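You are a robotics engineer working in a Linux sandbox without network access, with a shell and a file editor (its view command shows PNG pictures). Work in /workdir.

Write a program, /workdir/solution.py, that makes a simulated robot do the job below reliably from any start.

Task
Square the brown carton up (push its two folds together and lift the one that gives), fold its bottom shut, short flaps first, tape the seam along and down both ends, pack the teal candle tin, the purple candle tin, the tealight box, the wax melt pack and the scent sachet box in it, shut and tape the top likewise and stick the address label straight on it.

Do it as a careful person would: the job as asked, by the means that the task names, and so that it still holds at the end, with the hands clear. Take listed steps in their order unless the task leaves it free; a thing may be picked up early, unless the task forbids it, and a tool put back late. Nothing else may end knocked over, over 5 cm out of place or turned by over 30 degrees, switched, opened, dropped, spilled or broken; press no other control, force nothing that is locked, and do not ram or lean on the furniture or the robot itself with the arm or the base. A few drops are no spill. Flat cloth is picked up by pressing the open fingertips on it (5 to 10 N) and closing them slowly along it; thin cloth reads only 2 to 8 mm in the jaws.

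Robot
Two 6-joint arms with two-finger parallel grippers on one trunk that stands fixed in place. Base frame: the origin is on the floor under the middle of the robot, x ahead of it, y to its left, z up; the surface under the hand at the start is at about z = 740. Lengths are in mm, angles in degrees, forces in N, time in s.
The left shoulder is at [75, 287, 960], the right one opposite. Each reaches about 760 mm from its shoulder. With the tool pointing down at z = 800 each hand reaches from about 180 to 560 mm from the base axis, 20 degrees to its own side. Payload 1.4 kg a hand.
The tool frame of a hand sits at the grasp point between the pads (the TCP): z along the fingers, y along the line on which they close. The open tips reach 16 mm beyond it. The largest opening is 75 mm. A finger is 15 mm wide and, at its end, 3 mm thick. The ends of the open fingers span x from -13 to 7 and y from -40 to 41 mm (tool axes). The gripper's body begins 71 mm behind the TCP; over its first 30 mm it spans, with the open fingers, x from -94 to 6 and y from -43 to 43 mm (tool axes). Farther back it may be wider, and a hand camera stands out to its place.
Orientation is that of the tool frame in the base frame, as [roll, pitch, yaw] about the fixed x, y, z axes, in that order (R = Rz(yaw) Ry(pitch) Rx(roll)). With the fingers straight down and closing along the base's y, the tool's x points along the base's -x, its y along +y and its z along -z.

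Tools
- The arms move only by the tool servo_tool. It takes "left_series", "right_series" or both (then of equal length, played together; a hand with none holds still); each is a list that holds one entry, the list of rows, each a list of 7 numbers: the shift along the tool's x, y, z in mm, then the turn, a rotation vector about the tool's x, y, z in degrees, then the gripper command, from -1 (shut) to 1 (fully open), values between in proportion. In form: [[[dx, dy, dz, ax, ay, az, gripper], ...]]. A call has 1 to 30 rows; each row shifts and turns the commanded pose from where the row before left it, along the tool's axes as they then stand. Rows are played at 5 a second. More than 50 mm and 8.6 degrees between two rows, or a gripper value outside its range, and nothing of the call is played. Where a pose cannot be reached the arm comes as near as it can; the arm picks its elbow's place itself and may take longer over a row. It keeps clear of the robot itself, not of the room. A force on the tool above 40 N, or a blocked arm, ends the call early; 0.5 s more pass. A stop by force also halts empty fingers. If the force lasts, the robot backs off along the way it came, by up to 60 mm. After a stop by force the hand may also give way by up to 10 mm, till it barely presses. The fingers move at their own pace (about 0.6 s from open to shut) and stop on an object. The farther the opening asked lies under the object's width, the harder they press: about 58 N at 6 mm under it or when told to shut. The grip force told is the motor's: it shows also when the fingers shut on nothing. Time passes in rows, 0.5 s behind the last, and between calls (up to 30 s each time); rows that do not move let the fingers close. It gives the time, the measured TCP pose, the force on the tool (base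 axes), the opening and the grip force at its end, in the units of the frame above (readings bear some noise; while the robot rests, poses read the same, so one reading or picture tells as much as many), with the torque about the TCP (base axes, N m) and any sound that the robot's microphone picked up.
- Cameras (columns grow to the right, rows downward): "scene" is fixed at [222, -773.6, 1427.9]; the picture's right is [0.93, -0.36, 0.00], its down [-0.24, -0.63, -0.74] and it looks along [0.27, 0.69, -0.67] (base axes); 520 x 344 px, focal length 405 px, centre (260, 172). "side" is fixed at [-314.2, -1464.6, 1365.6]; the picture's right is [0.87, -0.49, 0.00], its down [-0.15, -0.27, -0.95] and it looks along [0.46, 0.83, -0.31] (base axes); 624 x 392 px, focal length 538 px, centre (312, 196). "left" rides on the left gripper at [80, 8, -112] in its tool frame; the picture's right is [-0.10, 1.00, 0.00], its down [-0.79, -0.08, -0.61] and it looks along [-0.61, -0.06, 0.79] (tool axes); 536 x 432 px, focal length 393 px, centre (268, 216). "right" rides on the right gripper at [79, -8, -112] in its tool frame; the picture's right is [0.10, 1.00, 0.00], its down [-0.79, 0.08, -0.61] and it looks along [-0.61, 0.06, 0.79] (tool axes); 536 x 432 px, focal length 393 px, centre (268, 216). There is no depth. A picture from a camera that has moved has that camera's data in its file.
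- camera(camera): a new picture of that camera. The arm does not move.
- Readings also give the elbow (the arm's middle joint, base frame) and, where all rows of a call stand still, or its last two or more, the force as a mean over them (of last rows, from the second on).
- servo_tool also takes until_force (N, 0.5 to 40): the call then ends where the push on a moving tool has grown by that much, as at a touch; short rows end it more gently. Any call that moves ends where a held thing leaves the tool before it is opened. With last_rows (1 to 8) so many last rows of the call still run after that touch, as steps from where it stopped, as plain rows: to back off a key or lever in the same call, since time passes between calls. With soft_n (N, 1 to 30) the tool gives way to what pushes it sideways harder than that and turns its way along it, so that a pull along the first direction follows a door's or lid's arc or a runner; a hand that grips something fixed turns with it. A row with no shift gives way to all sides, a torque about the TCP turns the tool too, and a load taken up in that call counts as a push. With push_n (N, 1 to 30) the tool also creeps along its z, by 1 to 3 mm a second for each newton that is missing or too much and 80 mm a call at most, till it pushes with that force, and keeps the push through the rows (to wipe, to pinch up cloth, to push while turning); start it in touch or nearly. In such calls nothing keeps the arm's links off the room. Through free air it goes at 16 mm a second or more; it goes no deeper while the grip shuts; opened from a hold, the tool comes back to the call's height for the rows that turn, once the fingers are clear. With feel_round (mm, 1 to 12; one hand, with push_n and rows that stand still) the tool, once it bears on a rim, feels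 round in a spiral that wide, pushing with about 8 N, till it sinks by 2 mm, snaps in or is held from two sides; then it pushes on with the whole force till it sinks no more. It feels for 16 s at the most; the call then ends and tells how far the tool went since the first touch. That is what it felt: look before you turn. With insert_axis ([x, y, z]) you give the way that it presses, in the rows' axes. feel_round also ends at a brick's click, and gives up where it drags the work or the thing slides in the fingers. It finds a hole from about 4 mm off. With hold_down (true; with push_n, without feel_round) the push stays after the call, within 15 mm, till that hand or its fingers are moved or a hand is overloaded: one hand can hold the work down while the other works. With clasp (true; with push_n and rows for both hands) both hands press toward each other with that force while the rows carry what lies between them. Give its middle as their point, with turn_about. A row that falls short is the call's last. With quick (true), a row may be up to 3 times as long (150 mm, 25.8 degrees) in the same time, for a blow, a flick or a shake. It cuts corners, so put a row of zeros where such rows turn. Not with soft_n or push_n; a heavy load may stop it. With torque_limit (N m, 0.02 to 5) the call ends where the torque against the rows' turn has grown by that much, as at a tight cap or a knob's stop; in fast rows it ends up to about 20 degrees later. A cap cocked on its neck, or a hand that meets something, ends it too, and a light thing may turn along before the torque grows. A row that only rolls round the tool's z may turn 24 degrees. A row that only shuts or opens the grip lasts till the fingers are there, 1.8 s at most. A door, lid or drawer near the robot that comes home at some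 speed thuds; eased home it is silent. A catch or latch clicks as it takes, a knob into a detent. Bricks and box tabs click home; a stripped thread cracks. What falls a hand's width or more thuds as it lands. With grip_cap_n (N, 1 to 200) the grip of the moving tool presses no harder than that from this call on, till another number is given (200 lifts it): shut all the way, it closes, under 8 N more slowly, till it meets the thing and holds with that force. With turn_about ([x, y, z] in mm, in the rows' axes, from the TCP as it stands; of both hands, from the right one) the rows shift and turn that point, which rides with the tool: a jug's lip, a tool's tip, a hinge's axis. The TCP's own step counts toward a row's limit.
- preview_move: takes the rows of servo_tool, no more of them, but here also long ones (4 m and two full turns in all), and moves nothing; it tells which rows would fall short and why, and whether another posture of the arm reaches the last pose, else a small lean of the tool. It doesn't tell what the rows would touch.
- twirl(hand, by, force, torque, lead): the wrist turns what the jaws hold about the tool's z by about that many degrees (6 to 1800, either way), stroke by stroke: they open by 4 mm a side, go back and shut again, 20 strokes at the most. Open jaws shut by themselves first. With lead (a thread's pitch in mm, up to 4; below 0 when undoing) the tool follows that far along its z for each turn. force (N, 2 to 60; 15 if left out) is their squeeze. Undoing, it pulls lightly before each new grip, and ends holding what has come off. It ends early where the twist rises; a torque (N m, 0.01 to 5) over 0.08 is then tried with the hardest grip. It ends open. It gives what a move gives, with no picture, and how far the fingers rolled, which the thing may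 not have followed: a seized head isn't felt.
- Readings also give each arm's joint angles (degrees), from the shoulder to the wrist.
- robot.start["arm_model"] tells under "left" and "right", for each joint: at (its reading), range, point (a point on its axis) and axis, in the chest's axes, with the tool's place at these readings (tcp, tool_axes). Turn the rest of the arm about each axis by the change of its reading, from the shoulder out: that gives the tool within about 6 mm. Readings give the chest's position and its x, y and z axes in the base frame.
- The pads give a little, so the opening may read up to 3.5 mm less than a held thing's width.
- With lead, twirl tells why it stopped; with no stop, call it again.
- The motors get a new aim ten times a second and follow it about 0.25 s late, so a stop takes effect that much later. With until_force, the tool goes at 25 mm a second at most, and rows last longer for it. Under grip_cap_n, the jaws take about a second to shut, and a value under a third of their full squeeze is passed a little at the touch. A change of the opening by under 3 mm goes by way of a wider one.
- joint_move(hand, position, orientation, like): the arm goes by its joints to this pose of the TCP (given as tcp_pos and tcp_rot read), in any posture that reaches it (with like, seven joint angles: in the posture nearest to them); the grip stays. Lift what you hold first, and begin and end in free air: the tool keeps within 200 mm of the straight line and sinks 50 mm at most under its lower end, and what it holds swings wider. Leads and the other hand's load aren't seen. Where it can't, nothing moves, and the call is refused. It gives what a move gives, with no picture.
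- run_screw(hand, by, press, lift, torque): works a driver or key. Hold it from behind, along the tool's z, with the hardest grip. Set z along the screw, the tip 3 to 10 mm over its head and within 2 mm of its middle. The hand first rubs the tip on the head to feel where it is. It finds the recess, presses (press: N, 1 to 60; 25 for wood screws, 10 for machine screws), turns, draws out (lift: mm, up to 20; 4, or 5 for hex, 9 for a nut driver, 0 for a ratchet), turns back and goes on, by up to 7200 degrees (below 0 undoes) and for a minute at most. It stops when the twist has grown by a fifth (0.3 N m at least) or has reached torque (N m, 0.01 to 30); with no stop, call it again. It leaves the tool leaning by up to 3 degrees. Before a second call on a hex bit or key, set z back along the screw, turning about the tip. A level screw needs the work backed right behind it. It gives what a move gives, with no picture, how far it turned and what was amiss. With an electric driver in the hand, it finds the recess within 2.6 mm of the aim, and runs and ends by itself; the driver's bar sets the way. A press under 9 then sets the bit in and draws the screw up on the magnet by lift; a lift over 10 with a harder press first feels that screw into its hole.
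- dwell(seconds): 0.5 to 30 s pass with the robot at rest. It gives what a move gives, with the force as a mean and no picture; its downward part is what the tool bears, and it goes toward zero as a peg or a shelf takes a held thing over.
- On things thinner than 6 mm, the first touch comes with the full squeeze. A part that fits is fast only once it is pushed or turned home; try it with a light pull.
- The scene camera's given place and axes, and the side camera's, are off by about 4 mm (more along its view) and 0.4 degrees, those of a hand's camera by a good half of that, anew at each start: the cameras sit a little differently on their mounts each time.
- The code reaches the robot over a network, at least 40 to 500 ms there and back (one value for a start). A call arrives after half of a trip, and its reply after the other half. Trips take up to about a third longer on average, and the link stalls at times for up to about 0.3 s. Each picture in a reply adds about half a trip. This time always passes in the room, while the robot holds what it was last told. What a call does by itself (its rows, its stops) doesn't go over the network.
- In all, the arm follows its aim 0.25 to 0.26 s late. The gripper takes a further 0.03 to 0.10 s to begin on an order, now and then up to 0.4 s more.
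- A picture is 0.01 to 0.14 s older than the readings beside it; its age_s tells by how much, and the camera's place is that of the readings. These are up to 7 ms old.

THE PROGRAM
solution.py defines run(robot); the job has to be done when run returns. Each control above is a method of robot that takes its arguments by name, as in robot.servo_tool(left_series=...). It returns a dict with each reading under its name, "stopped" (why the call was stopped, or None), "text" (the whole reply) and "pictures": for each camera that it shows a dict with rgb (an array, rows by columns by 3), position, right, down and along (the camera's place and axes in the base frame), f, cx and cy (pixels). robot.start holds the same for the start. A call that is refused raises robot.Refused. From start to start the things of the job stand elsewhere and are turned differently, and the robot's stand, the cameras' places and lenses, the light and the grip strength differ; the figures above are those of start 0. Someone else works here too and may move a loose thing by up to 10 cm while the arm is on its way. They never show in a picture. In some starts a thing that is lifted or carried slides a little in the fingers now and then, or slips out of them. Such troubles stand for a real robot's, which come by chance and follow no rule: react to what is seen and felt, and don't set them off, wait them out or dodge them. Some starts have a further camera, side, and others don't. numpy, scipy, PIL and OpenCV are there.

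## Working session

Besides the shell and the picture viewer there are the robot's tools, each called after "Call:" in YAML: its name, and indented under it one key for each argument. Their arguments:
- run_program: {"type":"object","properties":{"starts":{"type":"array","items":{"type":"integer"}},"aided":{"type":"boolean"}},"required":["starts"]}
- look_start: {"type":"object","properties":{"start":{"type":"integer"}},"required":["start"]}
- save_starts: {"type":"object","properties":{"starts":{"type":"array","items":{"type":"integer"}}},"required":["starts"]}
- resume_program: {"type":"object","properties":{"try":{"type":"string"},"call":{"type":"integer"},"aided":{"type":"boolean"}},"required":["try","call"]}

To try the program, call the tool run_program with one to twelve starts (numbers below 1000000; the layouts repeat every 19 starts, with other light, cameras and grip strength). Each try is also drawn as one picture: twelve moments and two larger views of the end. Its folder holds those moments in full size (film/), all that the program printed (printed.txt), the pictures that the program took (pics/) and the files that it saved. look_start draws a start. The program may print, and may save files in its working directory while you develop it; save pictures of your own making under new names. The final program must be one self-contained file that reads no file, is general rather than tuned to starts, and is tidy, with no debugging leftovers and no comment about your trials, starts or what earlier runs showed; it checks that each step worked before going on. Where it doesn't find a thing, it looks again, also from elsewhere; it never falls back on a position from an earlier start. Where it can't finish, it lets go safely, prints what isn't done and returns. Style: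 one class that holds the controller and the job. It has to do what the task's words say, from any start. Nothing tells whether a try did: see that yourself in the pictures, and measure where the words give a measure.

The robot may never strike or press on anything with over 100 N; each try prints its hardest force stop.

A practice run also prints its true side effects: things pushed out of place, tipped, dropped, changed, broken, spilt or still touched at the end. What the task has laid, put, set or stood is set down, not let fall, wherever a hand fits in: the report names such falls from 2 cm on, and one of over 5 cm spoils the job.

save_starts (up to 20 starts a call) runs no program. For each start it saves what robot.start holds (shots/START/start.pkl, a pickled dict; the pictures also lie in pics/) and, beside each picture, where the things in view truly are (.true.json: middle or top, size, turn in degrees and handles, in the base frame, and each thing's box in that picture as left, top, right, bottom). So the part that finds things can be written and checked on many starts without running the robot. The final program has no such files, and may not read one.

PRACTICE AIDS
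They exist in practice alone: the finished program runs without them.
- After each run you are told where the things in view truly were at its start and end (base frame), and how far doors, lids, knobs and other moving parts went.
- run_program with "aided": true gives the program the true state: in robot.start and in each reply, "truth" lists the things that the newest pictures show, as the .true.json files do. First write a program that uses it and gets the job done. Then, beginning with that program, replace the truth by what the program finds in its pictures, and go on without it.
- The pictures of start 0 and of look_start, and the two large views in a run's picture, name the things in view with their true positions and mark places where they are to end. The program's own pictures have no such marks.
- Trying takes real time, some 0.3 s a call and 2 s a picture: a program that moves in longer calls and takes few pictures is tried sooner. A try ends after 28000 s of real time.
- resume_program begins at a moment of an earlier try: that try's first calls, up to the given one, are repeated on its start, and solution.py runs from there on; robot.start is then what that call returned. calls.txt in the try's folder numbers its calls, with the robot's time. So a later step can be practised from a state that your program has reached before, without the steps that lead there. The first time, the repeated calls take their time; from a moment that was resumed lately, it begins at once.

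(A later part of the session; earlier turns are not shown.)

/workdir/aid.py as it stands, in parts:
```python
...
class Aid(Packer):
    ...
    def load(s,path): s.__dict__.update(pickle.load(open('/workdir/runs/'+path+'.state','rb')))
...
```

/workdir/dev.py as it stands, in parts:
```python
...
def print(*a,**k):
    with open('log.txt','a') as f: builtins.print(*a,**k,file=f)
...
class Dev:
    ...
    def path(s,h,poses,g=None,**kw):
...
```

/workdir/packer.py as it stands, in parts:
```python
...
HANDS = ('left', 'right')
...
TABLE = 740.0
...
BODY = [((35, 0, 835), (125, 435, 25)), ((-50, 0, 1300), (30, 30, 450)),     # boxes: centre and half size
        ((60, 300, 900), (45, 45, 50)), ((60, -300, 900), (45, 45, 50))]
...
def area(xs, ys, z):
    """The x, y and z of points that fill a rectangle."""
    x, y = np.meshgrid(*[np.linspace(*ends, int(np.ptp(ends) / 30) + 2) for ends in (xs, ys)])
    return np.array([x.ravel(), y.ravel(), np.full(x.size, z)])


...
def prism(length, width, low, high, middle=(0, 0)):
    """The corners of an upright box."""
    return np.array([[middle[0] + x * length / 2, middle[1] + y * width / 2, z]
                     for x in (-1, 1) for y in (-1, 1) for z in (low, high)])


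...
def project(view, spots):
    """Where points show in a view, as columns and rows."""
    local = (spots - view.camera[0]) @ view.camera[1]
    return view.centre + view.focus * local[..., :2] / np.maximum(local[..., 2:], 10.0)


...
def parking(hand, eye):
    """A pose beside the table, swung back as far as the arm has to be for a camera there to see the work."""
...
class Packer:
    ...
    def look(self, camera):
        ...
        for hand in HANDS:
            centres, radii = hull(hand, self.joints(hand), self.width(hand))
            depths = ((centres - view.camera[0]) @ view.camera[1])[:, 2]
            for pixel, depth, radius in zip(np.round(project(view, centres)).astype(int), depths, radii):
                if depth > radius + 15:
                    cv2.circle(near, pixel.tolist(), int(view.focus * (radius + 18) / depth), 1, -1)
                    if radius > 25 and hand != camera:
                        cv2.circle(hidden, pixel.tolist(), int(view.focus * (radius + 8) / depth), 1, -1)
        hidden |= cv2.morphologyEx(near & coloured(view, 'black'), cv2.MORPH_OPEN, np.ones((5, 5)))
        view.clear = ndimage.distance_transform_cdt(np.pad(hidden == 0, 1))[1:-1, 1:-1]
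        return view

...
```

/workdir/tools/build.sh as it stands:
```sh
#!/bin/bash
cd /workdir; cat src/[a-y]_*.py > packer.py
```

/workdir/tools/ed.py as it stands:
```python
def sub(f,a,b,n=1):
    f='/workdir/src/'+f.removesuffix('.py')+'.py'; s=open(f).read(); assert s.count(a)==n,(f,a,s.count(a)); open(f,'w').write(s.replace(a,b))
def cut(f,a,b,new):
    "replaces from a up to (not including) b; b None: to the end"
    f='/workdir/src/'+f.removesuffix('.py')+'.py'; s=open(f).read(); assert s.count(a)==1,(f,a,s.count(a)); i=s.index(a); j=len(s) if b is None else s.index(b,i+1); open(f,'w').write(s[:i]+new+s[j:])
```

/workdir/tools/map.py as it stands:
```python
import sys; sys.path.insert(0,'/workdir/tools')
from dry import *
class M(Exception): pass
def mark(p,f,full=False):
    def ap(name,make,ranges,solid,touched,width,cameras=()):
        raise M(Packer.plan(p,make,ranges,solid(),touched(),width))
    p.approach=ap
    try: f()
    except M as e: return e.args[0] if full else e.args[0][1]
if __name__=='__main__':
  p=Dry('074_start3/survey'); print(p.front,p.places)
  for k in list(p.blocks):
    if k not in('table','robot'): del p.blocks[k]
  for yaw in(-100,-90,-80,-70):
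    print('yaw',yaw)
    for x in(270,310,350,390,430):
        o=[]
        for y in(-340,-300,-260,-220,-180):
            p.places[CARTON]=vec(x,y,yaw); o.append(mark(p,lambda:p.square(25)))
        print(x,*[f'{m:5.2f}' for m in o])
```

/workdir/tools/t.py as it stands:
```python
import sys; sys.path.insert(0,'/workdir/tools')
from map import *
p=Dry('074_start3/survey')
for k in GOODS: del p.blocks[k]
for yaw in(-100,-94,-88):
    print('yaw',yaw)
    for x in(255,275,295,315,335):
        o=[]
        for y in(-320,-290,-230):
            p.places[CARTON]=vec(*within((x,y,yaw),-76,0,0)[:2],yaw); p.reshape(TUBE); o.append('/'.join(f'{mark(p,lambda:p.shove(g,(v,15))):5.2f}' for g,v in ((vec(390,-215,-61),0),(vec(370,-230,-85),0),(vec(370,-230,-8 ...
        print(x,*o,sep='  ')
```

```bash
cd /workdir; cat src/a_sight.py
```

```text
def prism(length, width, low, high, middle=(0, 0)):
    """The corners of an upright box."""
    return np.array([[middle[0] + x * length / 2, middle[1] + y * width / 2, z]
                     for x in (-1, 1) for y in (-1, 1) for z in (low, high)])


def drum(radius, low, high, middle=(0, 0)):
    """Points round the two rims of an upright cylinder."""
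    return np.array([[middle[0] + radius * cos(angle), middle[1] + radius * sin(angle), z]
                     for angle in range(0, 360, 15) for z in (low, high)])


def carton(across, top, long, skew):
    """The corners of the squared carton, with its ends skew and the long flaps, or far and near one, folded in."""
    flaps = [prism(2 * HALF_LONG, 0, top, top + FLAP * cos(angle), (0, side * (across / 2 - FLAP * sin(angle))))[1::4]
             for side, angle in zip((1, -1), np.broadcast_to(long, 2))]
    corners = np.vstack([prism(2 * HALF_LONG, across, 0, top), *flaps])
    shear, axis = np.eye(3), 2 if top == TUBE[1] else 1
    shear[axis, [0, axis]] = sin(skew), cos(skew)
    return corners @ shear


def placed(parts, place):
    """The parts of a thing that stands on the table at place: x, y and yaw."""
    return [part @ rz(place[2]).T + vec(place[0], place[1], TABLE) for part in parts]


def corrected(pose, error):
    """A pose turned and shifted in its own axes."""
    return pose[0] + pose[1] @ error[3:], pose[1] @ Rotation.from_rotvec(error[:3], degrees=True).as_matrix()


def true_pose(hand, pose, error):
    """Where a tool truly is that reads this pose, given the errors of its six joints and of its mount."""
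    joints = inverse(hand, pose)
    return corrected(forward(hand, joints + error[:6])[0], error[6:]) if slack(joints) > -90 else pose


def read_pose(hand, pose, error):
    """What a tool reads that truly has this pose."""
    joints = inverse(hand, corrected(pose, -error[6:]))
    return forward(hand, joints - error[:6])[0] if slack(joints) > -90 else pose


def true_camera(view, error):
    """The pose of a view's camera, given the error of its arm or of its mount."""
    if view.name not in HANDS:
        return corrected(view.stated, error)
    pos, rot = true_pose(view.name, view.tool, error)
    change = rot @ view.tool[1].T
    return pos + change @ (view.stated[0] - view.tool[0]), change @ view.stated[1]


def project(view, spots):
    """Where points show in a view, as columns and rows."""
    local = (spots - view.camera[0]) @ view.camera[1]
    return view.centre + view.focus * local[..., :2] / np.maximum(local[..., 2:], 10.0)


def cast(view, pixels, height):
    """Where the rays of these pixels come to a height."""
    pos, rot = view.camera
    rays = np.concatenate([(pixels - view.centre) / view.focus, np.ones(pixels.shape[:-1] + (1,))], -1) @ rot.T
    return pos + rays * (height - pos[2]) / np.minimum(rays[..., 2:], -1e-3)


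def sample(view, image, spots):
    """The values of an image at points of the room; nan where they are hidden or out of view."""
    columns, rows = np.moveaxis(np.round(project(view, spots)).astype(int), -1, 0)
    inside = (columns >= 0) & (columns < image.shape[1]) & (rows >= 0) & (rows < image.shape[0])
    columns, rows = columns * inside, rows * inside
    return np.where(inside & (view.clear[rows, columns] > 1), image[rows, columns], np.nan)


def brightening(views, lines, normals):
    """How much brighter the table is on one side of lines than on the other."""
    near, far = (np.array([sample(view, view.hsv[..., 2], lines + side * normals) for view in views])
                 for side in (1, -1))
    seen = np.isfinite(near + far)
    rise = np.where(seen, np.clip((near - far) / (near + far + 0.1), -0.12, 0.12), 0)
    return rise.sum((0, -1)) / (seen.sum((0, -1)) + 20)


def coloured(view, colour):
    """The mask of the pixels that have one of the COLOURS."""
    (first, last), (pale, strong), (dark, bright) = COLOURS[colour]
    hue, saturation, value = np.moveaxis(view.hsv, -1, 0)
    return (((hue - first) % 360 <= last - first) & (saturation >= pale) & (saturation <= strong)
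            & (value >= dark) & (value <= bright))


def contours_of(mask):
    return sorted(cv2.findContours(mask, cv2.RETR_EXTERNAL, cv2.CHAIN_APPROX_NONE)[0], key=len)[::-1]


def mend(mask):
    """Joins the pieces that a label and glare leave of a round thing."""
    pieces = [contour[:, 0] for contour in contours_of(mask)[:12] if len(contour) > 8]
    for piece in pieces:
        centre, radius = cv2.minEnclosingCircle(piece)
        near = [other for other in pieces if np.linalg.norm(other - centre, axis=1).min() < 1.2 * radius
                and len(other) > len(piece) / 8]
        cv2.fillConvexPoly(mask, cv2.convexHull(np.vstack(near + [piece])), 1)


def patches(view, colour):
    """A colour's mask without holes, and its patches' outlines but for the stretches that are hidden."""
    if colour not in view.patches:
        mask = np.uint8(coloured(view, colour) & (view.clear > 0))
        mask = cv2.morphologyEx(mask, cv2.MORPH_OPEN, np.ones((2, 2)), anchor=(0, 0))
        mask = cv2.morphologyEx(np.roll(mask, (1, 1), (0, 1)), cv2.MORPH_CLOSE, np.ones((3, 3)))
        if colour in GLOSSY:
            mend(mask)
        contours = contours_of(mask)
        cv2.drawContours(mask, contours, -1, 1, cv2.FILLED)
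        outlines = [spots[view.clear[spots[:, 1], spots[:, 0]] > 3] for spots in (c[:, 0] for c in contours)]
        view.patches[colour] = mask, [spots[::len(spots) // 150 + 1] for spots in outlines if len(spots) > 12]
    return view.patches[colour]


def outside(pixels, spots):
    """How far pixels lie outside the convex hull of points; below 0 within it."""
    corners = spots[cv2.convexHull(np.float32(spots), returnPoints=False)[:, 0]]
    edges = np.roll(corners, -1, 0) - corners
    normals = edges[:, ::-1] * (1, -1) / (np.linalg.norm(edges, axis=1)[:, None] + 1e-9)
    return (pixels @ normals.T - (corners * normals).sum(1)).max(1)


def misfit(view, pixels, parts):
    """How far the pixels of a patch's rim lie from the outline of a thing made of convex parts."""
    return np.min([outside(pixels, project(view, part)) for part in parts], 0) + 1.0


def magnification(view, parts):
    """Pixels to the mm."""
    return view.focus / max((parts[0].mean(0) - view.camera[0]) @ view.camera[1][:, 2], 60.0)


def rim(view, colour, parts, gate):
    """The pixels of a colour's outlines that lie within gate mm of a thing's outline."""
    pixels = np.vstack(patches(view, colour)[1] + [np.zeros((0, 2))])
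    return pixels[np.abs(misfit(view, pixels, parts)) < gate * magnification(view, parts) + 1.5]


def refine(residuals, numbers, expected, spread, rounds):
    """The numbers that make the residuals (pixels) small but for strays, and keep near what is expected."""
    numbers = np.array(numbers, float)
    for _ in range(rounds):
        errors = residuals(numbers)
        slopes = np.array([residuals(numbers + step) - errors for step in 0.02 * np.eye(len(numbers))]) / 0.02
        weights = 1 / (1 + (errors / (1 + 2 * np.median(np.abs(errors)) if len(errors) else 1)) ** 2)
        pull = 1 / np.broadcast_to(spread, len(numbers)) ** 2
        step = np.linalg.solve(slopes * weights @ slopes.T + np.diag(pull),
                               slopes * weights @ errors + pull * (numbers - expected))
        numbers -= step
        if np.abs(step).max() < 0.1:
            break
    return numbers


def fit(views, colour, shape, guess, gates=(30, 10, 4)):
    """The numbers, near a guess, for which shape gives the parts that match a colour's outlines."""
    numbers = guess
    for gate in gates:
        rims = [(view, rim(view, colour, shape(numbers), gate)) for view in views]

        def residuals(trial):
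            parts = shape(trial)
            return np.concatenate([misfit(view, pixels, parts) for view, pixels in rims])

        numbers = refine(residuals, numbers, guess, 6.0, 5)
    return numbers


def match(views, colour, parts):
    """How well a thing agrees with a colour along its outline (1 at best), and the share of that which is seen."""
    inner, outer, share = [], [], 0.0
    for view in views:
        size = magnification(view, parts)
        outlines = [project(view, part) for part in parts]
        ring = []
        for spots in outlines:
            corners = spots[cv2.convexHull(np.float32(spots), returnPoints=False)[:, 0]]
            closed = np.vstack([corners, corners[:1]])
            run = np.concatenate([[0], np.cumsum(np.linalg.norm(np.diff(closed, axis=0), axis=1))])
            stops = np.linspace(0, run[-1], 61)
            ring.append(np.stack([np.interp(stops, run, closed[:, k]) for k in (0, 1)], -1))
        middles = np.vstack([(spots[1:] + spots[:-1]) / 2 for spots in ring])
        steps = np.vstack([np.diff(spots, axis=0) for spots in ring])
        normals = steps[:, ::-1] * (1, -1) / (np.linalg.norm(steps, axis=1)[:, None] + 1e-9) * (1.5 + 3 * size)
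        bare = np.min([outside(middles + normals, spots) for spots in outlines], 0) > 0
        columns, rows = np.round(np.stack([middles - normals, middles + normals])[:, bare]).astype(int).transpose(2, 0, 1)
        height, width = view.clear.shape
        columns, rows = np.clip(columns, 0, width - 1), np.clip(rows, 0, height - 1)
        seen = (view.clear[rows, columns] > 1).all(0)
        within, without = patches(view, colour)[0][rows, columns][:, seen]
        inner += list(within)
        outer += list(without)
        share += seen.mean()
    return (np.mean(np.array(inner) > np.array(outer)) if inner else 0.0), share


def cover(view, colour, parts):
    """The share of a thing's inside that shows its colour; what is hidden counts half."""
    mask = patches(view, colour)[0]
    return np.mean([np.nan_to_num(sample(view, mask, (part + part.mean(0)) / 2), nan=0.5).mean() for part in parts])


def midst(pixels):
    return (pixels.min(0) + pixels.max(0)) / 2


def search(view, colour, parts):
    """The places at which a thing matches a patch of its colour in a view, each with a mark for the match."""
    found = []
    for pixels in patches(view, colour)[1][:6]:
        guesses = []
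        for part in parts:
            middle = part.mean(0)
            spots = cast(view, pixels, TABLE + middle[2])
            centre = cast(view, midst(pixels), TABLE + middle[2])
            span = np.ptp(spots, axis=0).max() / np.ptp(part, axis=0).max()
            if 0.3 < span < 3.5 and 120 < centre[0] < 900 and -850 < centre[1] < 560:
                shifts = (-45, 0, 45) if np.ptp(part[:, 0]) > 200 else [0]
                for yaw in range(-180, 180, 10) if len(parts) > 1 else range(-90, 90, 15) if len(part) < 24 else [0]:
                    place = vec(*(centre - rz(yaw) @ middle)[:2], yaw)
                    place += centre - cast(view, midst(project(view, placed([part], place)[0])), centre[2])
                    guesses += [place + (x, y, 0) for x in shifts for y in shifts]

        def cost(place):
            there = placed(parts, place)
            errors = np.abs(misfit(view, pixels, there)) / magnification(view, there)
            return np.minimum(errors, 30).mean() - 30 * cover(view, colour, there)

        if guesses:
            place = fit([view], colour, lambda place: placed(parts, place), min(guesses, key=cost), (30, 12, 5))
            agreed, share = match([view], colour, placed(parts, place))
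            if agreed > 0.6 and share > 0.3:
                found.append((place, (agreed - 0.6) / 0.4 * share))
    return found


def consensus(views, colour, parts, behind):
    """The (view, place) finds of a thing that agree with each other, the most telling one first.

    What lies at a greater x than behind is no part of the job.
    """
    found = [(view, *find) for view in views for find in search(view, colour, parts) if find[0][0] < behind]
    if not found:
        return []
    spots = np.array([place[:2] for _, place, _ in found])
    marks = vec(*[mark for *_, mark in found]) ** 2
    gaps = np.linalg.norm(spots[:, None] - spots, axis=-1)
    best = found[(marks * (1 + 3 * np.exp(-(gaps / 45) ** 2) @ marks)).argmax()][1]
    period = 360 if len(parts) > 1 else 180 if len(parts[0]) < 24 else 1
    agreeing = {}
    for view, place, mark in sorted(found, key=lambda find: (find[1] is not best, -find[2])):
        if np.linalg.norm((place - best)[:2]) < 60 and abs(wrap(place[2] - best[2], period)) < 15:
            agreeing.setdefault(id(view), (view, place))
    return list(agreeing.values())


# Each thing's colour and its convex parts
TEAL, PURPLE, TEALIGHTS, WAX, SACHET = ('teal candle tin', 'purple candle tin', 'tealight box', 'wax melt pack',
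                                        'scent sachet box')
CARTON, GUN, LABEL = 'carton', 'tape gun', 'label'
GOODS = (TEAL, PURPLE, TEALIGHTS, WAX, SACHET)
SHAPES = {TEAL: ('teal', [drum(26, 0, 38)]), PURPLE: ('purple', [drum(26, 0, 38)]),
          TEALIGHTS: ('yellow', [prism(82, 42, 0, 36)]), WAX: ('pink', [prism(90, 46, 0, 24)]),
          SACHET: ('green', [prism(60, 40, 0, 22)]), CARTON: ('brown', [prism(362, 250, 0, 9)]),
          GUN: ('red', [drum(37, 50, 52, (35, 8)), prism(131, 21, 12, 41, (-91, -18))]),
          LABEL: ('white', [prism(102, 62, 74, 75)])}
# The goods, when they lie on another side
TIPPED = {**dict.fromkeys((TEAL, PURPLE), [[drum(26, -19, 19)[np.arange(48) % 6 < 2] @ rx(90) + 26 * UP]]),
          TEALIGHTS: [[prism(82, 36, 0, 42)], [prism(42, 36, 0, 82)]], WAX: [[prism(90, 24, 0, 46)]],
          SACHET: [[prism(60, 22, 0, 40)], [prism(40, 22, 0, 60)]]}
# The room that things take up, where that is more than their colour shows
BULK = {GUN: [prism(116, 116, 0, 58, (35, 8)), prism(131, 24, 0, 42, (-91, -18)), prism(110, 70, 0, 54, (112, -32))],
        LABEL: [prism(122, 120, 0, 75, (35, 0)), prism(100, 60, 72, 77)]}
LOOKOUTS = [('left', (330, 300)), ('left', (560, 300)), ('left', (700, 120)), ('right', (640, -80)),
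            ('right', (330, -30)), ('right', (560, -620)), ('right', (350, -620)), ('right', (450, -300))]
# The goods' slots: along and across the carton, over the table, and the hand's yaw and roll there.
# They leave room for the right short flap to swing down, so the flat goods lie on the others.
SLOTS = {TEAL: (-38, 36, 8, -18, 12), PURPLE: (16, 34, 8, 183, 16), TEALIGHTS: (-5, -26, 8, 180, -2),
         WAX: (-20, -23, 44, 0, -8), SACHET: (-14, 35, 46, 0, 16)}
# How far the hand swerves above a slot to pass the goods beside it: along, across and in roll
SWERVES = {PURPLE: (6, 0, 0), TEALIGHTS: (0, -4, -4)}
# The pitch and the offset of the grips with which the hand gets them there
GRIPS = {TEAL: (-15, 4), PURPLE: (-12, 2), TEALIGHTS: (-9, -15), WAX: (-10, -4), SACHET: (-13, -8)}
```

```bash
cd /workdir; grep -n "def parking" -A32 src/b_motion.py; grep -n "BODY" src/*.py; sed -n '/def lay_out/,/def drag/p' src/e_square.py; cat /tmp/t.py
```

```text
8:def parking(hand, eye):
9-    """A pose beside the table, swung back as far as the arm has to be for a camera there to see the work."""
10-    rays = area((250, 560), (-420, -40), TABLE + 40).T - eye
11-    rays /= np.linalg.norm(rays, axis=1)[:, None]
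12-    for swing in SIDE[hand] * vec(0, 10, 20, 32):
13-        pose = vec(60, 300 * SIDE[hand], 980) + rz(swing) @ vec(30, 270 * SIDE[hand], 0), tool(80 * SIDE[hand] + swing)
14-        centres, radii = hull(hand, inverse(hand, pose), OPEN)
15-        if (np.linalg.norm(np.cross(centres - eye, rays[:, None]), axis=-1) < radii + 8).any(1).mean() < 0.05:
16-            break
17-    return pose
18-
19-
20-class Packer:
21-    """The controller and the job."""
22-
23-    def __init__(self, robot):
24-        self.robot = robot
25-        self.state = robot.start
26-        self.error = {'left': np.zeros(12), 'right': np.zeros(12), 'scene': np.zeros(6)}
27-        self.command = {hand: self.reading(hand) for hand in HANDS}
28-        self.aim = dict(self.command)
29-        self.sag = {hand: np.zeros(3) for hand in HANDS}
30-        self.weight = dict.fromkeys(HANDS)
31-        self.grip = {hand: OPEN if self.width(hand) > OPEN - 5 else 0.0 for hand in HANDS}
32-        self.held = dict.fromkeys(HANDS)
33-        self.holding = set()
34-        self.astray = set()
35-        self.homes = {hand: parking(hand, robot.start['pictures']['scene']['position']) for hand in HANDS}
36-        self.taken = None
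37-        self.gun_home = None
38-        self.label = None
39-        self.seat = 5.3
40-        self.form = None
src/a_head.py:26:ARM_GAP, BODY_GAP = 12.0, 4.0                            # the arms come no nearer to each other and to the body
src/a_head.py:27:BODY = [((35, 0, 835), (125, 435, 25)), ((-50, 0, 1300), (30, 30, 450)),     # boxes: centre and half size
src/b_motion.py:46:                       'robot': [block(centre, np.eye(3), half) for centre, half in BODY]}
src/b_motion.py:228:        return np.nan_to_num(body) - BODY_GAP, np.nan_to_num(arms) - ARM_GAP
    def lay_out(self):
        """Chooses the places for the work, for its end and for squaring the carton, and the zone that they take up."""
        turning = np.hstack([area((-80, 80), (-50, 50), 10), area((-100, 100), (-75, 140), 25),
                             area((-150, 150), (-100, 60), 40)])
        taping = np.hstack([turning, area((-220, -110), (-32, 32), 50), area((110, 200), (-32, 32), 40)])
        out = np.clip(self.front - 310, 0, 50)
        places = grid((400 + out, -160 + out, 0), [(395, 450), (-230, -110), (-1, 1)])
        places[:, 0] -= 0.25 * np.minimum(places[:, 1] + 160, 0)
        places[:, 2] += -56 + 0.06 * (places[:, 0] - 400) + 0.15 * np.minimum(places[:, 1] + 160, 0)
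        self.work = self.free_places(CARTON, taping, places)[0]
        self.final = self.free_places(CARTON, taping, grid((435, -200, -64), [(425, 450), (-235, -175), (-67, -62)]))[0]
        gun = area((-170, 165), (-70, 65), 25)
        nearest = max(350, self.front + 60)
        self.ready = self.free_places(GUN, gun, grid((max(400, nearest + 10), -600, 34),
                                                     [(nearest, max(430, nearest + 20)), (-640, -570), (28, 40)]))[0]
        hands = area((-325, 280), (-40, 95), 20)
        self.flat = self.flat_place(hands)
        swept = [within(self.work, *turning), within(self.flat, *hands), within(self.places[GUN], *gun),
                 within(self.ready, *gun), within(self.work, *area((-30, 150), (140, 260), 0))]
        swept += [within(place, *area((-181, 181), (-125, 125), 0)) for place in self.between(self.flat, (0, 0.5, 1)).T]
        self.zone = cKDTree(np.vstack(swept)[:, :2])

    def flat_place(self, hands):
        """A place at which the hands have room to square the carton, with few of the goods at the points they pass."""
        places = grid((max(self.front + 100, 400), -215, -88), [(285, 435), (-344, -200), (-98, -78)], 7)
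        spots = within(places.T[..., None], *hands)
        dislike = 150 * cramped(places.T) + 70 * sum(clearance(spots, 0, self.blocks[name]) < 15 for name in GOODS)
        stances = np.array([(*left, 0, pitch) for left in ((0, 0), (-14, 0), (0, 13), (0, 26), (8, 22))
                            for pitch in (0, 12, 22)]).T[..., None]
        leaning = [area((-158 - height, -158), (60, 115), height) for height in (40, 75)]
        best = None
        for place in self.free_places(CARTON, np.hstack([area((-181, 181), (-60, 125), 10), *leaning]), places, dislike):
            mark = self.rate(self.opening(place)[0](*stances), self.obstacles('table', CARTON, *GOODS),
                             self.blocks['table'], 0).min(0).max()
            if best is None or mark > best[0]:
                best = mark, place
            if mark > 0.55:
                break
        return best[1]

    def reshape(self, form, skew=0):
        """Takes note of the carton's form."""
        self.form, self.top, self.skew = form, form[1], skew
        self.shapes[CARTON] = 'brown', [carton(*form, skew)]
        self.note(CARTON, self.places[CARTON])

    def on_carton(self, along, across, height):
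        """A point given along the seam, across it and above the carton's upper creases."""
        return within(self.places[CARTON], along, across, self.top + height)

    def inspect(self, *forms):
        """Finds the squared carton and by how much it is off square. Tells which of these forms it has."""
        last = self.places[CARTON]
        self.blocks[CARTON] = [block(within(last, 0, 0, 0), rz(last[2]), (130, 130, 255))]
        for hand in HANDS:
            self.park(hand)
        scene = self.look('scene')
        for hand, stance in (('left', (-20, 35, 0)), ('right', (0, 30, 0)), ('left', (20, 20, 0))):
            views = [scene, self.peek(hand, within(last, 0, 0, 110), 500, stance)]
            self.park(hand)
            finds = []
            for form in forms:
                def shape(numbers):
                    return placed([carton(*form, numbers[3])], numbers)

                guesses = [vec(*last, skew) for skew in (0, 58)[:1 + (form == TUBE)]]
                for skew in (0, 50, -50)[:3 if form == TUBE else 1]:
                    guesses += [vec(*place[:2], last[2] + wrap(place[2] - last[2], 180), skew) for _, place
                                in consensus([scene], 'brown', [carton(*form, skew)], self.behind)[:1]]
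                for guess in guesses:
                    for numbers in (fit(views, 'brown', shape, guess, (50, 30, 10, 4)),
                                    fit(views, 'brown', shape, fit([scene], 'brown', shape, guess), (15, 8, 4))):
                        finds.append((match(views, 'brown', shape(numbers))[0], form, numbers))
            agreed, form, (x, y, yaw, skew) = max(finds, key=lambda find: find[0])
            self.log('inspect', form, vec(x, y, yaw, skew).round(1), np.round([find[0] for find in finds], 2))
            for view in views: cv2.imwrite(f's{view.call:03d}_{view.name}.jpg', __import__('aid').draw(view, [shape((x, y, yaw, skew))]))
            if agreed > 0.55:
                self.places[CARTON] = vec(x, y, yaw)
                self.reshape(form, skew)
                return form
        raise Failed('the carton does not have the form that it should have')

    def stand_up(self, before, after):
        """Takes the lying carton by its upper near flap and stands it at the place of work, that end up."""
        tilts = vec(0, 0, 0, 10, 20, 32, 44, 56, 68, 80, 90, 90, 90)
        turns = tilts + vec(18, 18, 18, 8, 0, 0, 1, 2, 3, 3, 3, 3, 3)
        lifts = vec(-15, -15, 0, 0, 6, *[14] * 6, 3, 3)
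        first, last = np.eye(13)[[0, -1], :, None]
        shares = np.clip((tilts - 20) / 60, 0, 1)
        run = 44

        def frames():
            start, end = (vec(*within(place, 0, across, 0)[:2], place[2])
                          for place, across in ((self.places[CARTON], before[0] / 2), (self.work, -HALF_WIDE)))
            edges = start[:, None] + np.outer(end - start, shares)
            return within(edges, 0, 0, lifts), rz(edges[2]), rz(edges[2]) @ rx(-tilts)

        def make(along, pitch, slant):
            edge, level, tilted = frames()
            flap = level @ rx(90 - turns)
            rot = flap @ tool(0, pitch)
            pinch = edge + tilted @ vec(151 * sin(self.skew), -after[1], 151 * cos(self.skew)) + 52 * flap[..., 2]
            pinch = pinch + (along[..., None] - first * slant[..., None]) * level[..., 0]
            return {'left': (pinch + run * first * flap[..., 2] - 75 * last * rot[..., 2], rot)}

        def touched():
            edge, _, tilted = frames()
            return [block(edge + tilted @ vec(0, 15 - before[0] / 2, 76), tilted, (107, before[0] / 2 - 15, 76))]

        def ease():
            return self.plan(make, ranges, self.obstacles(CARTON), touched(), OPEN)[1]

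        ranges = [(-45, -10, 30), (10, 35, 58), (0, 35, 60)]
        for leeway in (2, 0.7):
            if ease() < 0.2 * leeway:
                self.bring(vec(*within(self.work, 0, 14, 0)[:2], self.work[2]), 15, leeway)
                self.inspect(before)
        run += 12 * np.clip(ease(), 0, 1)
        path = spelled(make, self.approach(CARTON, make, ranges, lambda: self.obstacles(CARTON), touched, OPEN))['left']
        if self.lag('left')[2] < -13:
            self.log('landed', self.lag('left'))
            self.free('left')
            return
        outward = path[2][1].T @ rz(self.places[CARTON][2]) @ vec(0, -10, 0)
        self.settle('left', path[0])
        self.move('left', path[1], step=15)
        for _ in range(3):
            self.move('left', path[2], step=15)
            self.set_grip('left', 0, rest=2, grip_cap_n=200)
            self.log('pinched', self.width('left'))
            if self.width('left') < 8:
                break
            self.set_grip('left', OPEN)
            path = [(pos + rot @ outward, rot) for pos, rot in path]
        if 1 < self.width('left') < 8:
            self.move('left', *path[3:11], step=20)
            self.settle('left', path[10])
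            self.log('up')
            self.move('left', path[11], step=5)
            self.log('down')
            self.note(CARTON, self.work)
        self.set_grip('left', 50)
        self.shift('left', -75 * self.aim['left'][1][:, 2], step=20)

    def true_up(self, skew):
        """Turns the standing carton's right end by its flap till the walls stay square. The left hand backs it."""
        farthest = -64 if skew > 0 else 2
        skews = np.concatenate([[skew], np.linspace(skew, farthest, 7), [farthest / 2, 0, 0, 0]])
        heights, gaps = vec(102, 42, *[44] * 7, 42, 102, 110), vec(35, 10, 6, 4, 2, 0, -2, -2, 2, 6, 40, 50)
        backing = self.top + vec(*[-10] * 11, 90)
        front = -HALF_WIDE * cos(skews)

        def places():
            yaws = self.places[CARTON][2] + 0.5 * np.minimum(skews, 0) * (skew > 0)
            return *within((*self.on_carton(-30, front[0], 0)[:2], yaws), 30, -front, 0).T[:2], yaws

        def make(aside, pitch, *stance):
            ends = places()[2] + 90 - skews
            pinch = within(places(), HALF_LONG, 0, self.top + heights) + aside[..., None] * rz(ends)[..., 0]
            return {'left': at_tip(within(places(), -30, front - gaps, backing), tool(*stance)),
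                    'right': (pinch, tool(ends, pitch))}

        def touched():
            return [block(within(places(), 0, front, 126), rz(places()[2]), (170, 2, 126))]

        ranges = [(-30, 0, 10), (-10, 35, 50), (-100, -45, 40), (5, 30, 65), (-10, 35, 70)]
        paths = spelled(make, self.approach(CARTON, make, ranges, lambda: self.obstacles(CARTON), touched, 0))
        self.set_grip('right', 56)
        self.play({hand: path[1:2] for hand, path in paths.items()}, step=15)
        self.set_grip('right', 0, rest=2, grip_cap_n=200)
        self.log('pinched', self.width('right'))
        self.play({hand: path[2:8] for hand, path in paths.items()}, step=15)
        self.log('bent')
        self.wait(2)
        self.play({hand: path[8:10] for hand, path in paths.items()}, step=15)
        self.log('back')
        self.set_grip('right', 56)
        self.play({hand: path[10:] for hand, path in paths.items()}, step=20)

    def feel_level(self, poses):
        """Lowers hands to these poses and on till they touch. Returns how much higher that is."""
        self.play({hand: [shifted(pose, 9 * UP)] for hand, pose in poses.items()}, step=15)
        met = self.feel(dict.fromkeys(poses, -3 * UP), 9, 2)
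        return {hand: (met[hand] - tip_of(pose))[2] if met else 0.0 for hand, pose in poses.items()}

    def slide(self, name, make, ranges, width, press):
        """Presses fingertips on a thing and draws it along. The paths begin and end over it.

        Tells whether the fingertips came down on it.
        """
        paths = spelled(make, self.approach(name, make, ranges, lambda: self.obstacles('table', name),
                                            lambda: self.blocks['table'], width))
        levels = self.feel_level({hand: path[1] for hand, path in paths.items()})
        met = min(levels.values()) > -14
        if met:
            self.follow({hand: [shifted(pose, levels[hand] * UP) for pose in path[2:-1]]
                         for hand, path in paths.items()}, 8, press)
        self.log('dragged', len(paths), met)
        self.play({hand: [shifted(self.pose(hand), height * UP) for height in (3, 15, 60)] for hand in paths}, step=15)
        return met

    def draw_in(self, hand, name):
        """Draws a thing that lies too far out to be taken toward a hand's shoulder, as far as there is room."""
        def top():
            part = placed(self.shapes[name][1], self.places[name])[0]
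            return vec(*part.mean(0)[:2], part[:, 2].max()) + beyond * rz(toward)[:, 0]

        def make(yaw, pitch, spin):
            tips = top() + np.outer(vec(0, 0, 0, 0.3, 0.65, 1, 1), way) + np.outer(vec(60, 0, 0, 0, 0, 0, 60), UP)
            return {hand: at_tip(tips, tool(yaw + np.zeros(7), pitch) @ rz(spin))}

        toward, beyond = heading(vec(*self.places[name][:2]) - (60, 300 * SIDE[hand])), 0
        ways = -80 * rz(toward + vec(0, 15, -15, 30, -30, 45, -45, 60, -60))[..., 0]
        passed = (top() * (1, 1, 0) + (TABLE + 15) * UP) + ways[:, None] * vec(0.4, 0.7, 1)[:, None]
        room = np.minimum(clearance(passed, self.radius(name), self.obstacles('table', name)),
                          passed[:, -1, 0] - self.front - 2 * self.radius(name))
        way = ways[np.minimum(room, 10).argmax()]
        for beyond in (5, 17, -7):
            if self.slide(name, make, [(toward - 30, toward, toward + 30), (10, 35, 80), (-110, 0, 110)], 8, 8):
                self.note(name, self.places[name] + vec(*way[:2], 0))
                break
        if not self.spot(name, [self.look(hand)]):
            self.seek(name)

    def between(self, goal, shares):
        """The x, y and yaw of places on the carton's way to a goal."""
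        return self.places[CARTON][:, None] + np.outer(goal - self.places[CARTON], shares)

    def drag(self, goal):
import sys; sys.path.insert(0,'/workdir/tools')
from shot import *
np.set_printoptions(precision=1,suppress=True)
for run in sys.argv[1:]:
    p=Shot(run+'/survey'); p.error={k:0*v for k,v in p.error.items()}; p.grey={}
    for h in HANDS:
        p.state[h+'_tcp_pos']=vec(90,570*SIDE[h],980); p.state[h+'_tcp_rot']=Rotation.from_matrix(tool(80*SIDE[h])).as_euler('xyz',degrees=True)
    calls=[int(l.split()[0]) for l in open(f'/workdir/runs/{run}/calls.txt') if l[0].isdigit() and 'camera' in l][:13]
    V=[]
    for c in calls:
        V.append(p.view(c))
    colour,parts=SHAPES[CARTON]
    print(run,p.places[CARTON])
    for k,v in enumerate(V):
        for place,mark in search(v,colour,parts):
            print(' ',k,v.name,place,round(mark,2),round(match([v],colour,placed(parts,place))[0],2),'all',np.round(match(V,colour,placed(parts,place)),2)*100, 'cover',round(cover(v,colour,placed(parts,place)),2),round(np.mean([cover(w,colour,placed(parts,place)) for w in V]),2))
```

```bash
cd /workdir; cat src/h_job.py; sed -n '/def take/,/def stow/p' src/d_goods.py
```

```text
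    # The job

    def locate(self):
        """Takes the hands out of the way and finds the carton. While its flaps are open, it may have gone skew."""
        for hand in HANDS:
            self.park(hand)
        agreed = self.spot(CARTON, [self.look('scene')])
        if self.form in (TUBE, UPENDED) and agreed < 0.72:
            self.inspect(self.form)
        elif not agreed:
            self.seek(CARTON)

    def bring(self, goal, height=0, leeway=1):
        """Takes the carton to a place, unless it is about there. A squared one is clasped at this height."""
        for tries in range(5):
            self.locate()
            if (np.abs(self.places[CARTON] - goal) < vec(12, 15, 3) * (leeway + tries / 2)).all():
                return
            if height:
                self.shove(goal, [(0, height + rise) for rise in (1.5, *[5.5] * 6, 2.5)])
            else:
                self.drag(goal)
        raise Failed('the carton could not be brought to its place')

    def prepare(self):
        self.survey()
        self.lay_out()
        self.log('layout', self.front, self.flat, self.work, self.final, self.places[CARTON], self.places[LABEL], self.places[GUN])

    def square_up(self):
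        self.clear_zone()
        for _ in range(5):
            self.bring(self.flat)
            if self.square():
                scene = self.look('scene')
                if not self.spot(CARTON, [scene], 0.8):
                    self.shapes[CARTON], self.form = SHAPES[CARTON], None
                    if self.spot(CARTON, [scene], 0.8):
                        continue
                    self.inspect(TUBE)
                return
        raise Failed('the carton does not open')

    def upend(self):
        """Stands the carton on its top flaps and sees to it that its walls are square."""
        for _ in range(7):
            if self.form == TUBE and self.skew > 18:
                self.reopen()
            elif self.form == TUBE:
                self.stand_up(TUBE, UPENDED)
            elif abs(self.skew) > 8:
                self.true_up(self.skew)
            elif (np.abs(self.places[CARTON] - self.work) > (45, 55, 12)).any():
                self.bring(self.work, 0.55 * self.top, 2)
            else:
                return
            self.inspect(UPENDED, TUBE)
        raise Failed('the carton could not be stood up square')

    def seal(self, place):
        for _ in range(5):
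            self.bring_gun(self.ready)
            self.bring(place, 0.55 * self.top)
            try:
                self.tape()
            except (Slipped, Failed):
                self.log('trouble', __import__('traceback').format_exc(limit=-2))
                self.regain_gun()
                continue
            if self.taped():
                return
        raise Failed('the tape does not cover the seam')

    def right_way_up(self):
        """Tips the carton on its side and stands it on its taped bottom. It may swing on to that by itself."""
        for _ in range(6):
            if self.form == LYING:
                self.stand_up(LYING, UPRIGHT)
            else:
                self.bring(self.work, 0.55 * self.top)
                self.shove(self.work, TIPPING)
            if self.inspect(LYING, SEALED) == SEALED and self.contrasts()[0].mean() < 0.12:
                self.reshape(UPRIGHT)
                self.bring(self.work, 0.55 * self.top, 3)
                return
        raise Failed('the carton could not be stood on its bottom')

    def tidy_up(self):
        if self.gun_home is not None:
            self.bring_gun(self.gun_home)
        for hand in HANDS:
            self.park(hand)

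    def back_off(self):
        """Puts what the hands hold back where it lay, and takes them out of the way."""
        if self.weight['right'] is not None:
            self.regain_gun()
        self.holding.clear()
        for hand in HANDS:
            if self.held[hand] is not None:
                name, pose = self.taken
                if self.width(hand) > 5:
                    self.settle_over(hand, pose, 50)
                    self.put(hand, name, pose)
                    self.note(name, self.places[name])
                self.lose(hand, name)
            self.free(hand)
        for hand in HANDS:
            self.park(hand)

    def attempt(self, step, *arguments):
        """Does a step. Returns what went wrong, or None."""
        try:
            step(*arguments)
        except Exception as trouble:
            self.log('trouble', __import__('traceback').format_exc(limit=-4))
            return str(trouble) or type(trouble).__name__
        return None

    def work_through(self, first=0):
        """Does the steps in their order, each with up to three attempts."""
        steps = [('find the things', self.prepare),
                 ('square the carton', self.square_up),
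                 ('upend it', self.upend),
                 ("fold the bottom's short flaps and far flap", self.shut_bottom),
                 ("fold the bottom's near flap", self.fold_long, (0, 90), (-6, 55), 50),
                 ('tape the bottom', lambda: self.seal(self.work)),
                 ('stand the carton upright', self.right_way_up),
                 *((f'pack the {name}', self.pack, name) for name in GOODS),
                 ("fold the top's short flaps and near flap", self.shut_top),
                 ("fold the top's far flap", self.fold_long, (90, 0), (55, -6), 50),
                 ('tape the top', lambda: self.seal(self.final)),
                 ('lay the label on', self.stick_label),
                 ('press it down straight', self.smooth_label),
                 ('put the tape gun back', self.tidy_up)]
        for k, (_, *step) in enumerate(steps):
            if k < first: continue
            for _ in range(3):
                trouble = self.attempt(*step)
                if not trouble:
                    break
                self.attempt(self.back_off)
            else:
                self.attempt(self.tidy_up)
                print(f'Gave up: {trouble}. Not done:', '; '.join(what for what, *_ in steps[k:]))
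                return
            self.save(__import__('aid').STEPS[k])
        print('The job is done.')
    def take(self, hand, name, *purpose):
        """Takes one of the goods and lifts it. Returns the path that was planned for carrying it."""
        _, width, height = self.size(name)
        make, ranges = self.carrying(hand, name, *purpose)
        numbers = self.approach(name, make, ranges, lambda: self.obstacles('table', name),
                                lambda: self.blocks['table'], min(width + 24, OPEN), [hand])
        path = spelled(make, numbers)[hand]
        self.settle(hand, shifted(path[1], 50 * UP))
        self.descend(hand, path[1], min(height - 19, 13))
        self.set_grip(hand, 0, rest=4, grip_cap_n=30)
        self.log('took', name, self.width(hand))
        if abs(self.width(hand) - width) > 7:
            raise Slipped
        self.held[hand] = self.outline(name, *numbers[:2])
        del self.blocks[name]
        self.taken = name, path[1]
        self.move(hand, shifted(path[1], 70 * UP), step=25)
        return path

    def put(self, hand, name, pose):
        """Lowers one of the goods till it stands, and opens the fingers a little."""
        if not self.move(hand, shifted(pose, 9 * UP), step=15) and self.lag(hand)[2] > -8:
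            self.feel({hand: -3 * UP}, 20, 1.5)
        self.log('put', name, self.lag(hand))
        self.held[hand] = None
        self.set_grip(hand, self.size(name)[1] + 9)

    def lose(self, hand, name):
        """Takes note that one of the goods is not, or no longer, in a hand, and lifts the hand off it."""
        if self.held[hand] is not None:
            self.note(name, vec(*self.tip(hand)[:2], self.places[name][2]))
        self.held[hand] = None
        self.set_grip(hand, min(max(self.size(name)[1], self.width(hand)) + 14, OPEN))
        if self.tip(hand)[2] < TABLE + 60:
            self.shift(hand, 70 * UP, step=25)

    def retrace(self, hand, name):
        """Finds one of the goods again. One that has fallen may lie on another of its sides."""
        if not self.spot(name, [self.look(hand)], 0.8):
            target = vec(*self.places[name][:2], TABLE)
            views = [self.peek(hand, target, 350, stance) for stance in ((0, 35, 0), (50, 10, 20))]
            self.park(hand)
            self.settle_shape(name, views + [self.look('scene')])
            if not self.spot(name, views):
                self.seek(name)

    def settle_shape(self, name, views):
        """Takes note of the side on which views show one of the goods to lie."""
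        colour, parts = SHAPES[name]
        finds = []
        for bias, parts in zip((0.12, 0, 0), [parts] + TIPPED[name]):
            for _, place in consensus(views, colour, parts, self.behind)[:1]:
                place = fit(views, colour, lambda place: placed(parts, place), place, (18, 8, 4))
                finds.append((match(views, colour, placed(parts, place))[0] + bias, parts, place))
        self.log('sides', [(round(find[0], 2), np.ptp(find[1][0], axis=0).round()) for find in finds])
        if finds:
            _, parts, place = max(finds, key=lambda find: find[0])
            self.shapes[name] = colour, parts
            self.note(name, place)

    def carry(self, hand, name, goal):
        """Takes one of the goods to a goal on the table."""
        try:
            _, grasp, _, down = self.take(hand, name, goal)
            self.settle_over(hand, down, 50)
            self.put(hand, name, down)
            self.note(name, vec(*goal[:2], self.places[name][2] + heading(down[1][:, 1]) - heading(grasp[1][:, 1])))
        except Slipped:
            pass
        self.lose(hand, name)
        self.retrace(hand, name)

    def settle_over(self, hand, pose, height):
        """Takes a hand through free air to exactly this high over a pose."""
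        self.travel(hand, (pose[0] + height * UP, pose[1]), step=30)
        self.settle(hand, (pose[0] + height * UP, pose[1]))

    def set_aside(self, name, near):
        """Takes one of the goods to a free spot near a point, with the hand that has more room for it."""
        choices = []
        for hand in HANDS:
            goal = self.free_spot(hand, name, near)
            if goal is not None:
                choices.append((min(self.ease(hand, name, goal), 0.5) - np.linalg.norm(goal - near) / 1000, hand, goal))
        if not choices:
            raise Failed(f'there is no free spot for the {name}')
        _, hand, goal = max(choices, key=lambda choice: choice[0])
        self.carry(hand, name, goal)
        self.park(hand)

    def clear_zone(self):
        """Takes the goods out of the zone in which the carton is made up."""
        for _ in range(10):
            gaps = {name: self.zone.query(self.places[name][:2])[0] - self.radius(name) for name in GOODS}
            name = min(gaps, key=gaps.get)
            if gaps[name] > 2:
                return
            self.set_aside(name, self.places[name][:2])
        raise Failed('the table could not be cleared for the carton')

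    def stage(self, name, grip):
        """Puts one of the goods where the right hand can take it in the grip that packs."""
        def make(x, y, yaw):
            return {'right': self.gripping(name, points(x, y, TABLE + vec(70, 0)), rz(yaw), *grip)}

        nearest = max(self.front + 45, 250)
        self.held['right'] = self.outline(name, *grip)
        goal, _ = self.plan(make, [(nearest, nearest + 10, 470), (-40, 50, 170), (-70, 140, 175)],
                            self.obstacles('table', name), self.blocks['table'], OPEN)
        self.held['right'] = None
        mark, _, hand = max((min(self.ease(hand, name, goal), 0.5), hand == self.nearer(name), hand) for hand in HANDS)
        if mark < 0 and self.reach(name) > 500:
            hand = self.nearer(name)
            self.draw_in(hand, name)
        else:
            self.carry(hand, name, goal)
        if hand == 'left':
            self.park(hand)

    def stowing(self, name):
```

```bash
cd /workdir; cp -r src /tmp/src115; python3 - <<'E'
import sys; sys.path.insert(0,'/workdir/tools')
from ed import *
sub('c_survey',"""        hidden |= cv2.morphologyEx(near""","""        if camera not in HANDS:
            middle, half = np.array(BODY[0])
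            corners = project(view, prism(*2 * half[:2] + 12, -half[2] - 6, half[2] + 6) + middle)
            cv2.fillConvexPoly(hidden, cv2.convexHull(np.int32(corners)), 1)
        hidden |= cv2.morphologyEx(near""")
sub('b_motion',"area((250, 560), (-420, -40), TABLE + 40)","area((180, 560), (-420, -40), TABLE + 40)")
sub('b_motion',".any(1).mean() < 0.05",".any(1).mean() < 0.03")
E
tools/build.sh; cat tools/shot.py; ls runs | tail -30; python3 - <<'E'
import sys,glob,json; sys.path.insert(0,'/workdir')
from packer import *
import pickle
seen=set()
for f in sorted(glob.glob('/workdir/shots/*/start.pkl'),key=lambda f:int(f.split('/')[-2])):
    s=pickle.load(open(f,'rb')); e=s['pictures']['scene']['position']
    print(f.split('/')[-2],np.round(e),[np.round(parking(h,e)[0]) for h in HANDS])
E
```

```text
"views rebuilt from a run's pictures"
import sys; sys.path.insert(0,'/workdir'); sys.path.insert(0,'/workdir/tools')
import json,glob,os,pickle,types
from PIL import Image
from packer import *
def pic_of(run,call):
    "the picture taken by this call"
    L=[l.split() for l in open(f'/workdir/runs/{run}/calls.txt')]; n=sum(1 for l in L if l[0].isdigit() and int(l[0])<=call and l[3]=='camera')
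    P=sorted(f for f in glob.glob(f'/workdir/runs/{run}/pics/*.png') if not os.path.basename(f).startswith('000'))
    P.sort(key=lambda f:int(os.path.basename(f).split('_')[0])); return P[n-1]
class Shot(Packer):
        s.__dict__.update(pickle.load(open('/workdir/runs/'+path+'.state','rb'))); s.run=path.split('/')[0]; s.state=dict(s.state); s.quiet=False
    def log(s,*a):
        if not s.quiet: print(*a)
    def view(s,call,width=None):
        f=pic_of(s.run,call); c=f.split('_')[-1][:-4]; pic=json.load(open(f[:-4]+'.json')); pic['rgb']=np.array(Image.open(f).convert('RGB'))
        if c in HANDS:
            k=SIDE[c]; M=np.array([[-0.1*k,0.995,0],[-0.79,-0.079*k,-0.608],[-0.605,-0.061*k,0.794]]).T; M=Rotation.from_matrix(M).as_matrix()
            R=np.array([pic[x] for x in('right','down','along')]).T@M.T; s.state[c+'_tcp_pos']=pic['position']-R@vec(79.5,8*k,-112); s.state[c+'_tcp_rot']=Rotation.from_matrix(R).as_euler('xyz',degrees=True)
            if width is not None: s.state[c+'_grip_width']=width
        s.robot=types.SimpleNamespace(camera=lambda camera:{'pictures':{c:pic}}); v=Packer.look(s,c); v.rgb=pic['rgb']; return v
108_start83
109_start72
110_start0
111_start0
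112_start0
113_start0
114_start100
114_start102
114_start103
114_start104
114_start105
114_start106
114_start107
114_start110
114_start96
114_start97
114_start98
114_start99
115_start102
115_start104
115_start106
115_start108
115_start109
115_start110
115_start111
115_start112
115_start113
115_start114
115_start120
115_start97
0 [ 222. -774. 1428.] [array([ 90., 570., 980.]), array([  90., -570.,  980.])]
1 [   5. -747. 1589.] [array([ 90., 570., 980.]), array([  -4., -564.,  980.])]
2 [  84. -831. 1491.] [array([ 90., 570., 980.]), array([  43., -571.,  980.])]
3 [  213. -1146.  1671.] [array([ 90., 570., 980.]), array([  90., -570.,  980.])]
4 [ 133. -752. 1444.] [array([ 90., 570., 980.]), array([  90., -570.,  980.])]
5 [  80.  447. 1656.] [array([ 90., 570., 980.]), array([  90., -570.,  980.])]
6 [ 128. -752. 1466.] [array([ 90., 570., 980.]), array([  90., -570.,  980.])]
7 [  50.  341. 1715.] [array([ 90., 570., 980.]), array([  90., -570.,  980.])]
8 [ 281. -818. 1463.] [array([ 90., 570., 980.]), array([  90., -570.,  980.])]
9 [  32. -676. 1960.] [array([ 90., 570., 980.]), array([  43., -571.,  980.])]
10 [  -47. -1195.  1926.] [array([ 90., 570., 980.]), array([  43., -571.,  980.])]
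11 [-230. -645. 1928.] [array([ 90., 570., 980.]), array([ -58., -545.,  980.])]
12 [ 156.  618. 1673.] [array([ 90., 570., 980.]), array([  90., -570.,  980.])]
13 [  63. -821. 1443.] [array([ 90., 570., 980.]), array([  43., -571.,  980.])]
14 [ -11.  355. 1768.] [array([ 90., 570., 980.]), array([  90., -570.,  980.])]
15 [-269.  689. 2265.] [array([ 90., 570., 980.]), array([  90., -570.,  980.])]
16 [ 339.  538. 1727.] [array([ 90., 570., 980.]), array([  90., -570.,  980.])]
17 [  244. -1111.  1778.] [array([ 90., 570., 980.]), array([  90., -570.,  980.])]
18 [ 217. -729. 1515.] [array([ 90., 570., 980.]), array([  90., -570.,  980.])]
```

```bash
cd /workdir; ls runs/115_start97 runs/114_start97 | head -40; python3 /tmp/t.py 115_start97 114_start96 114_start104 2>&1 | cut -c1-150; grep -m3 -i "carton" runs/115_start97/printed.txt | cut -c1-300
```

```text
runs/114_start97:
calls.txt
carry@32.state
carry@50.state
carry@72.state
carry@92.state
drag@117.state
drag@170.state
film
film.png
log.txt
pics
printed.txt
solution.py
survey.state
v034_right.jpg
v049_right.jpg
v052_right.jpg
v054_right.jpg
v070_right.jpg
v075_left.jpg
v091_left.jpg
v094_left.jpg
v111_left.jpg
v113_scene.jpg
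v115_right.jpg
v117_scene.jpg
v119_scene.jpg
v121_scene.jpg
v141_scene.jpg
v143_right.jpg
v145_scene.jpg
v147_right.jpg
v149_scene.jpg
v151_right.jpg
v153_scene.jpg
v155_right.jpg
v157_scene.jpg
v162_scene.jpg
v164_right.jpg
115_start97 [ 272.9 -242.3 -179.2]
  3 left [ 272.6 -268.     4.6] 0.13 0.74 all [ 16. 327.] cover 0.88 0.6
  8 right [ 341.1 -288.6  -90.5] 0.03 0.62 all [ 13. 399.] cover 0.88 0.7
114_start96 [ 419.9 -241.7  -67.6]
  0 scene [ 399.1 -238.7  -70. ] 1.0 1.0 all [ 40. 549.] cover 1.0 0.77
  3 left [ 385.7 -237.5  -70.1] 0.45 1.0 all [ 36. 508.] cover 0.75 0.75
  5 left [ 394.6 -243.5  -70.2] 0.81 0.95 all [ 46. 535.] cover 1.0 0.75
  8 right [ 373.1 -244.6  -68.2] 0.32 0.86 all [ 29. 492.] cover 0.88 0.74
  9 right [ 404.1 -214.6  -71.3] 0.27 0.73 all [ 17. 558.] cover 1.0 0.78
  12 right [ 424.9 -273.2  -62. ] 0.14 0.73 all [ 18. 517.] cover 0.88 0.75
114_start104 [ 332.4 -224.9  -84.4]
  0 scene [ 328.  -231.5  -84.9] 1.0 1.0 all [ 50. 463.] cover 1.0 0.71
  3 left [ 334.5 -226.1  -87.3] 0.37 1.0 all [ 47. 474.] cover 0.88 0.73
  5 left [ 330.2 -232.4  -88.2] 0.46 0.8 all [ 55. 460.] cover 0.88 0.71
  8 right [ 332.6 -220.4  -83.4] 0.45 0.94 all [ 50. 472.] cover 0.88 0.72
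  9 right [ 333.  -213.8  -84.3] 0.4 0.86 all [ 42. 474.] cover 1.0 0.73
Gave up: the carton does not stay in its place. Not done: square the carton; upend it; fold the bottom's short flaps and far flap; fold the bottom's near flap; tape the bottom; stand the carton upright; pack the teal candle tin; pack the purple candle tin; pack the tealight box; pack the wax melt pa
```

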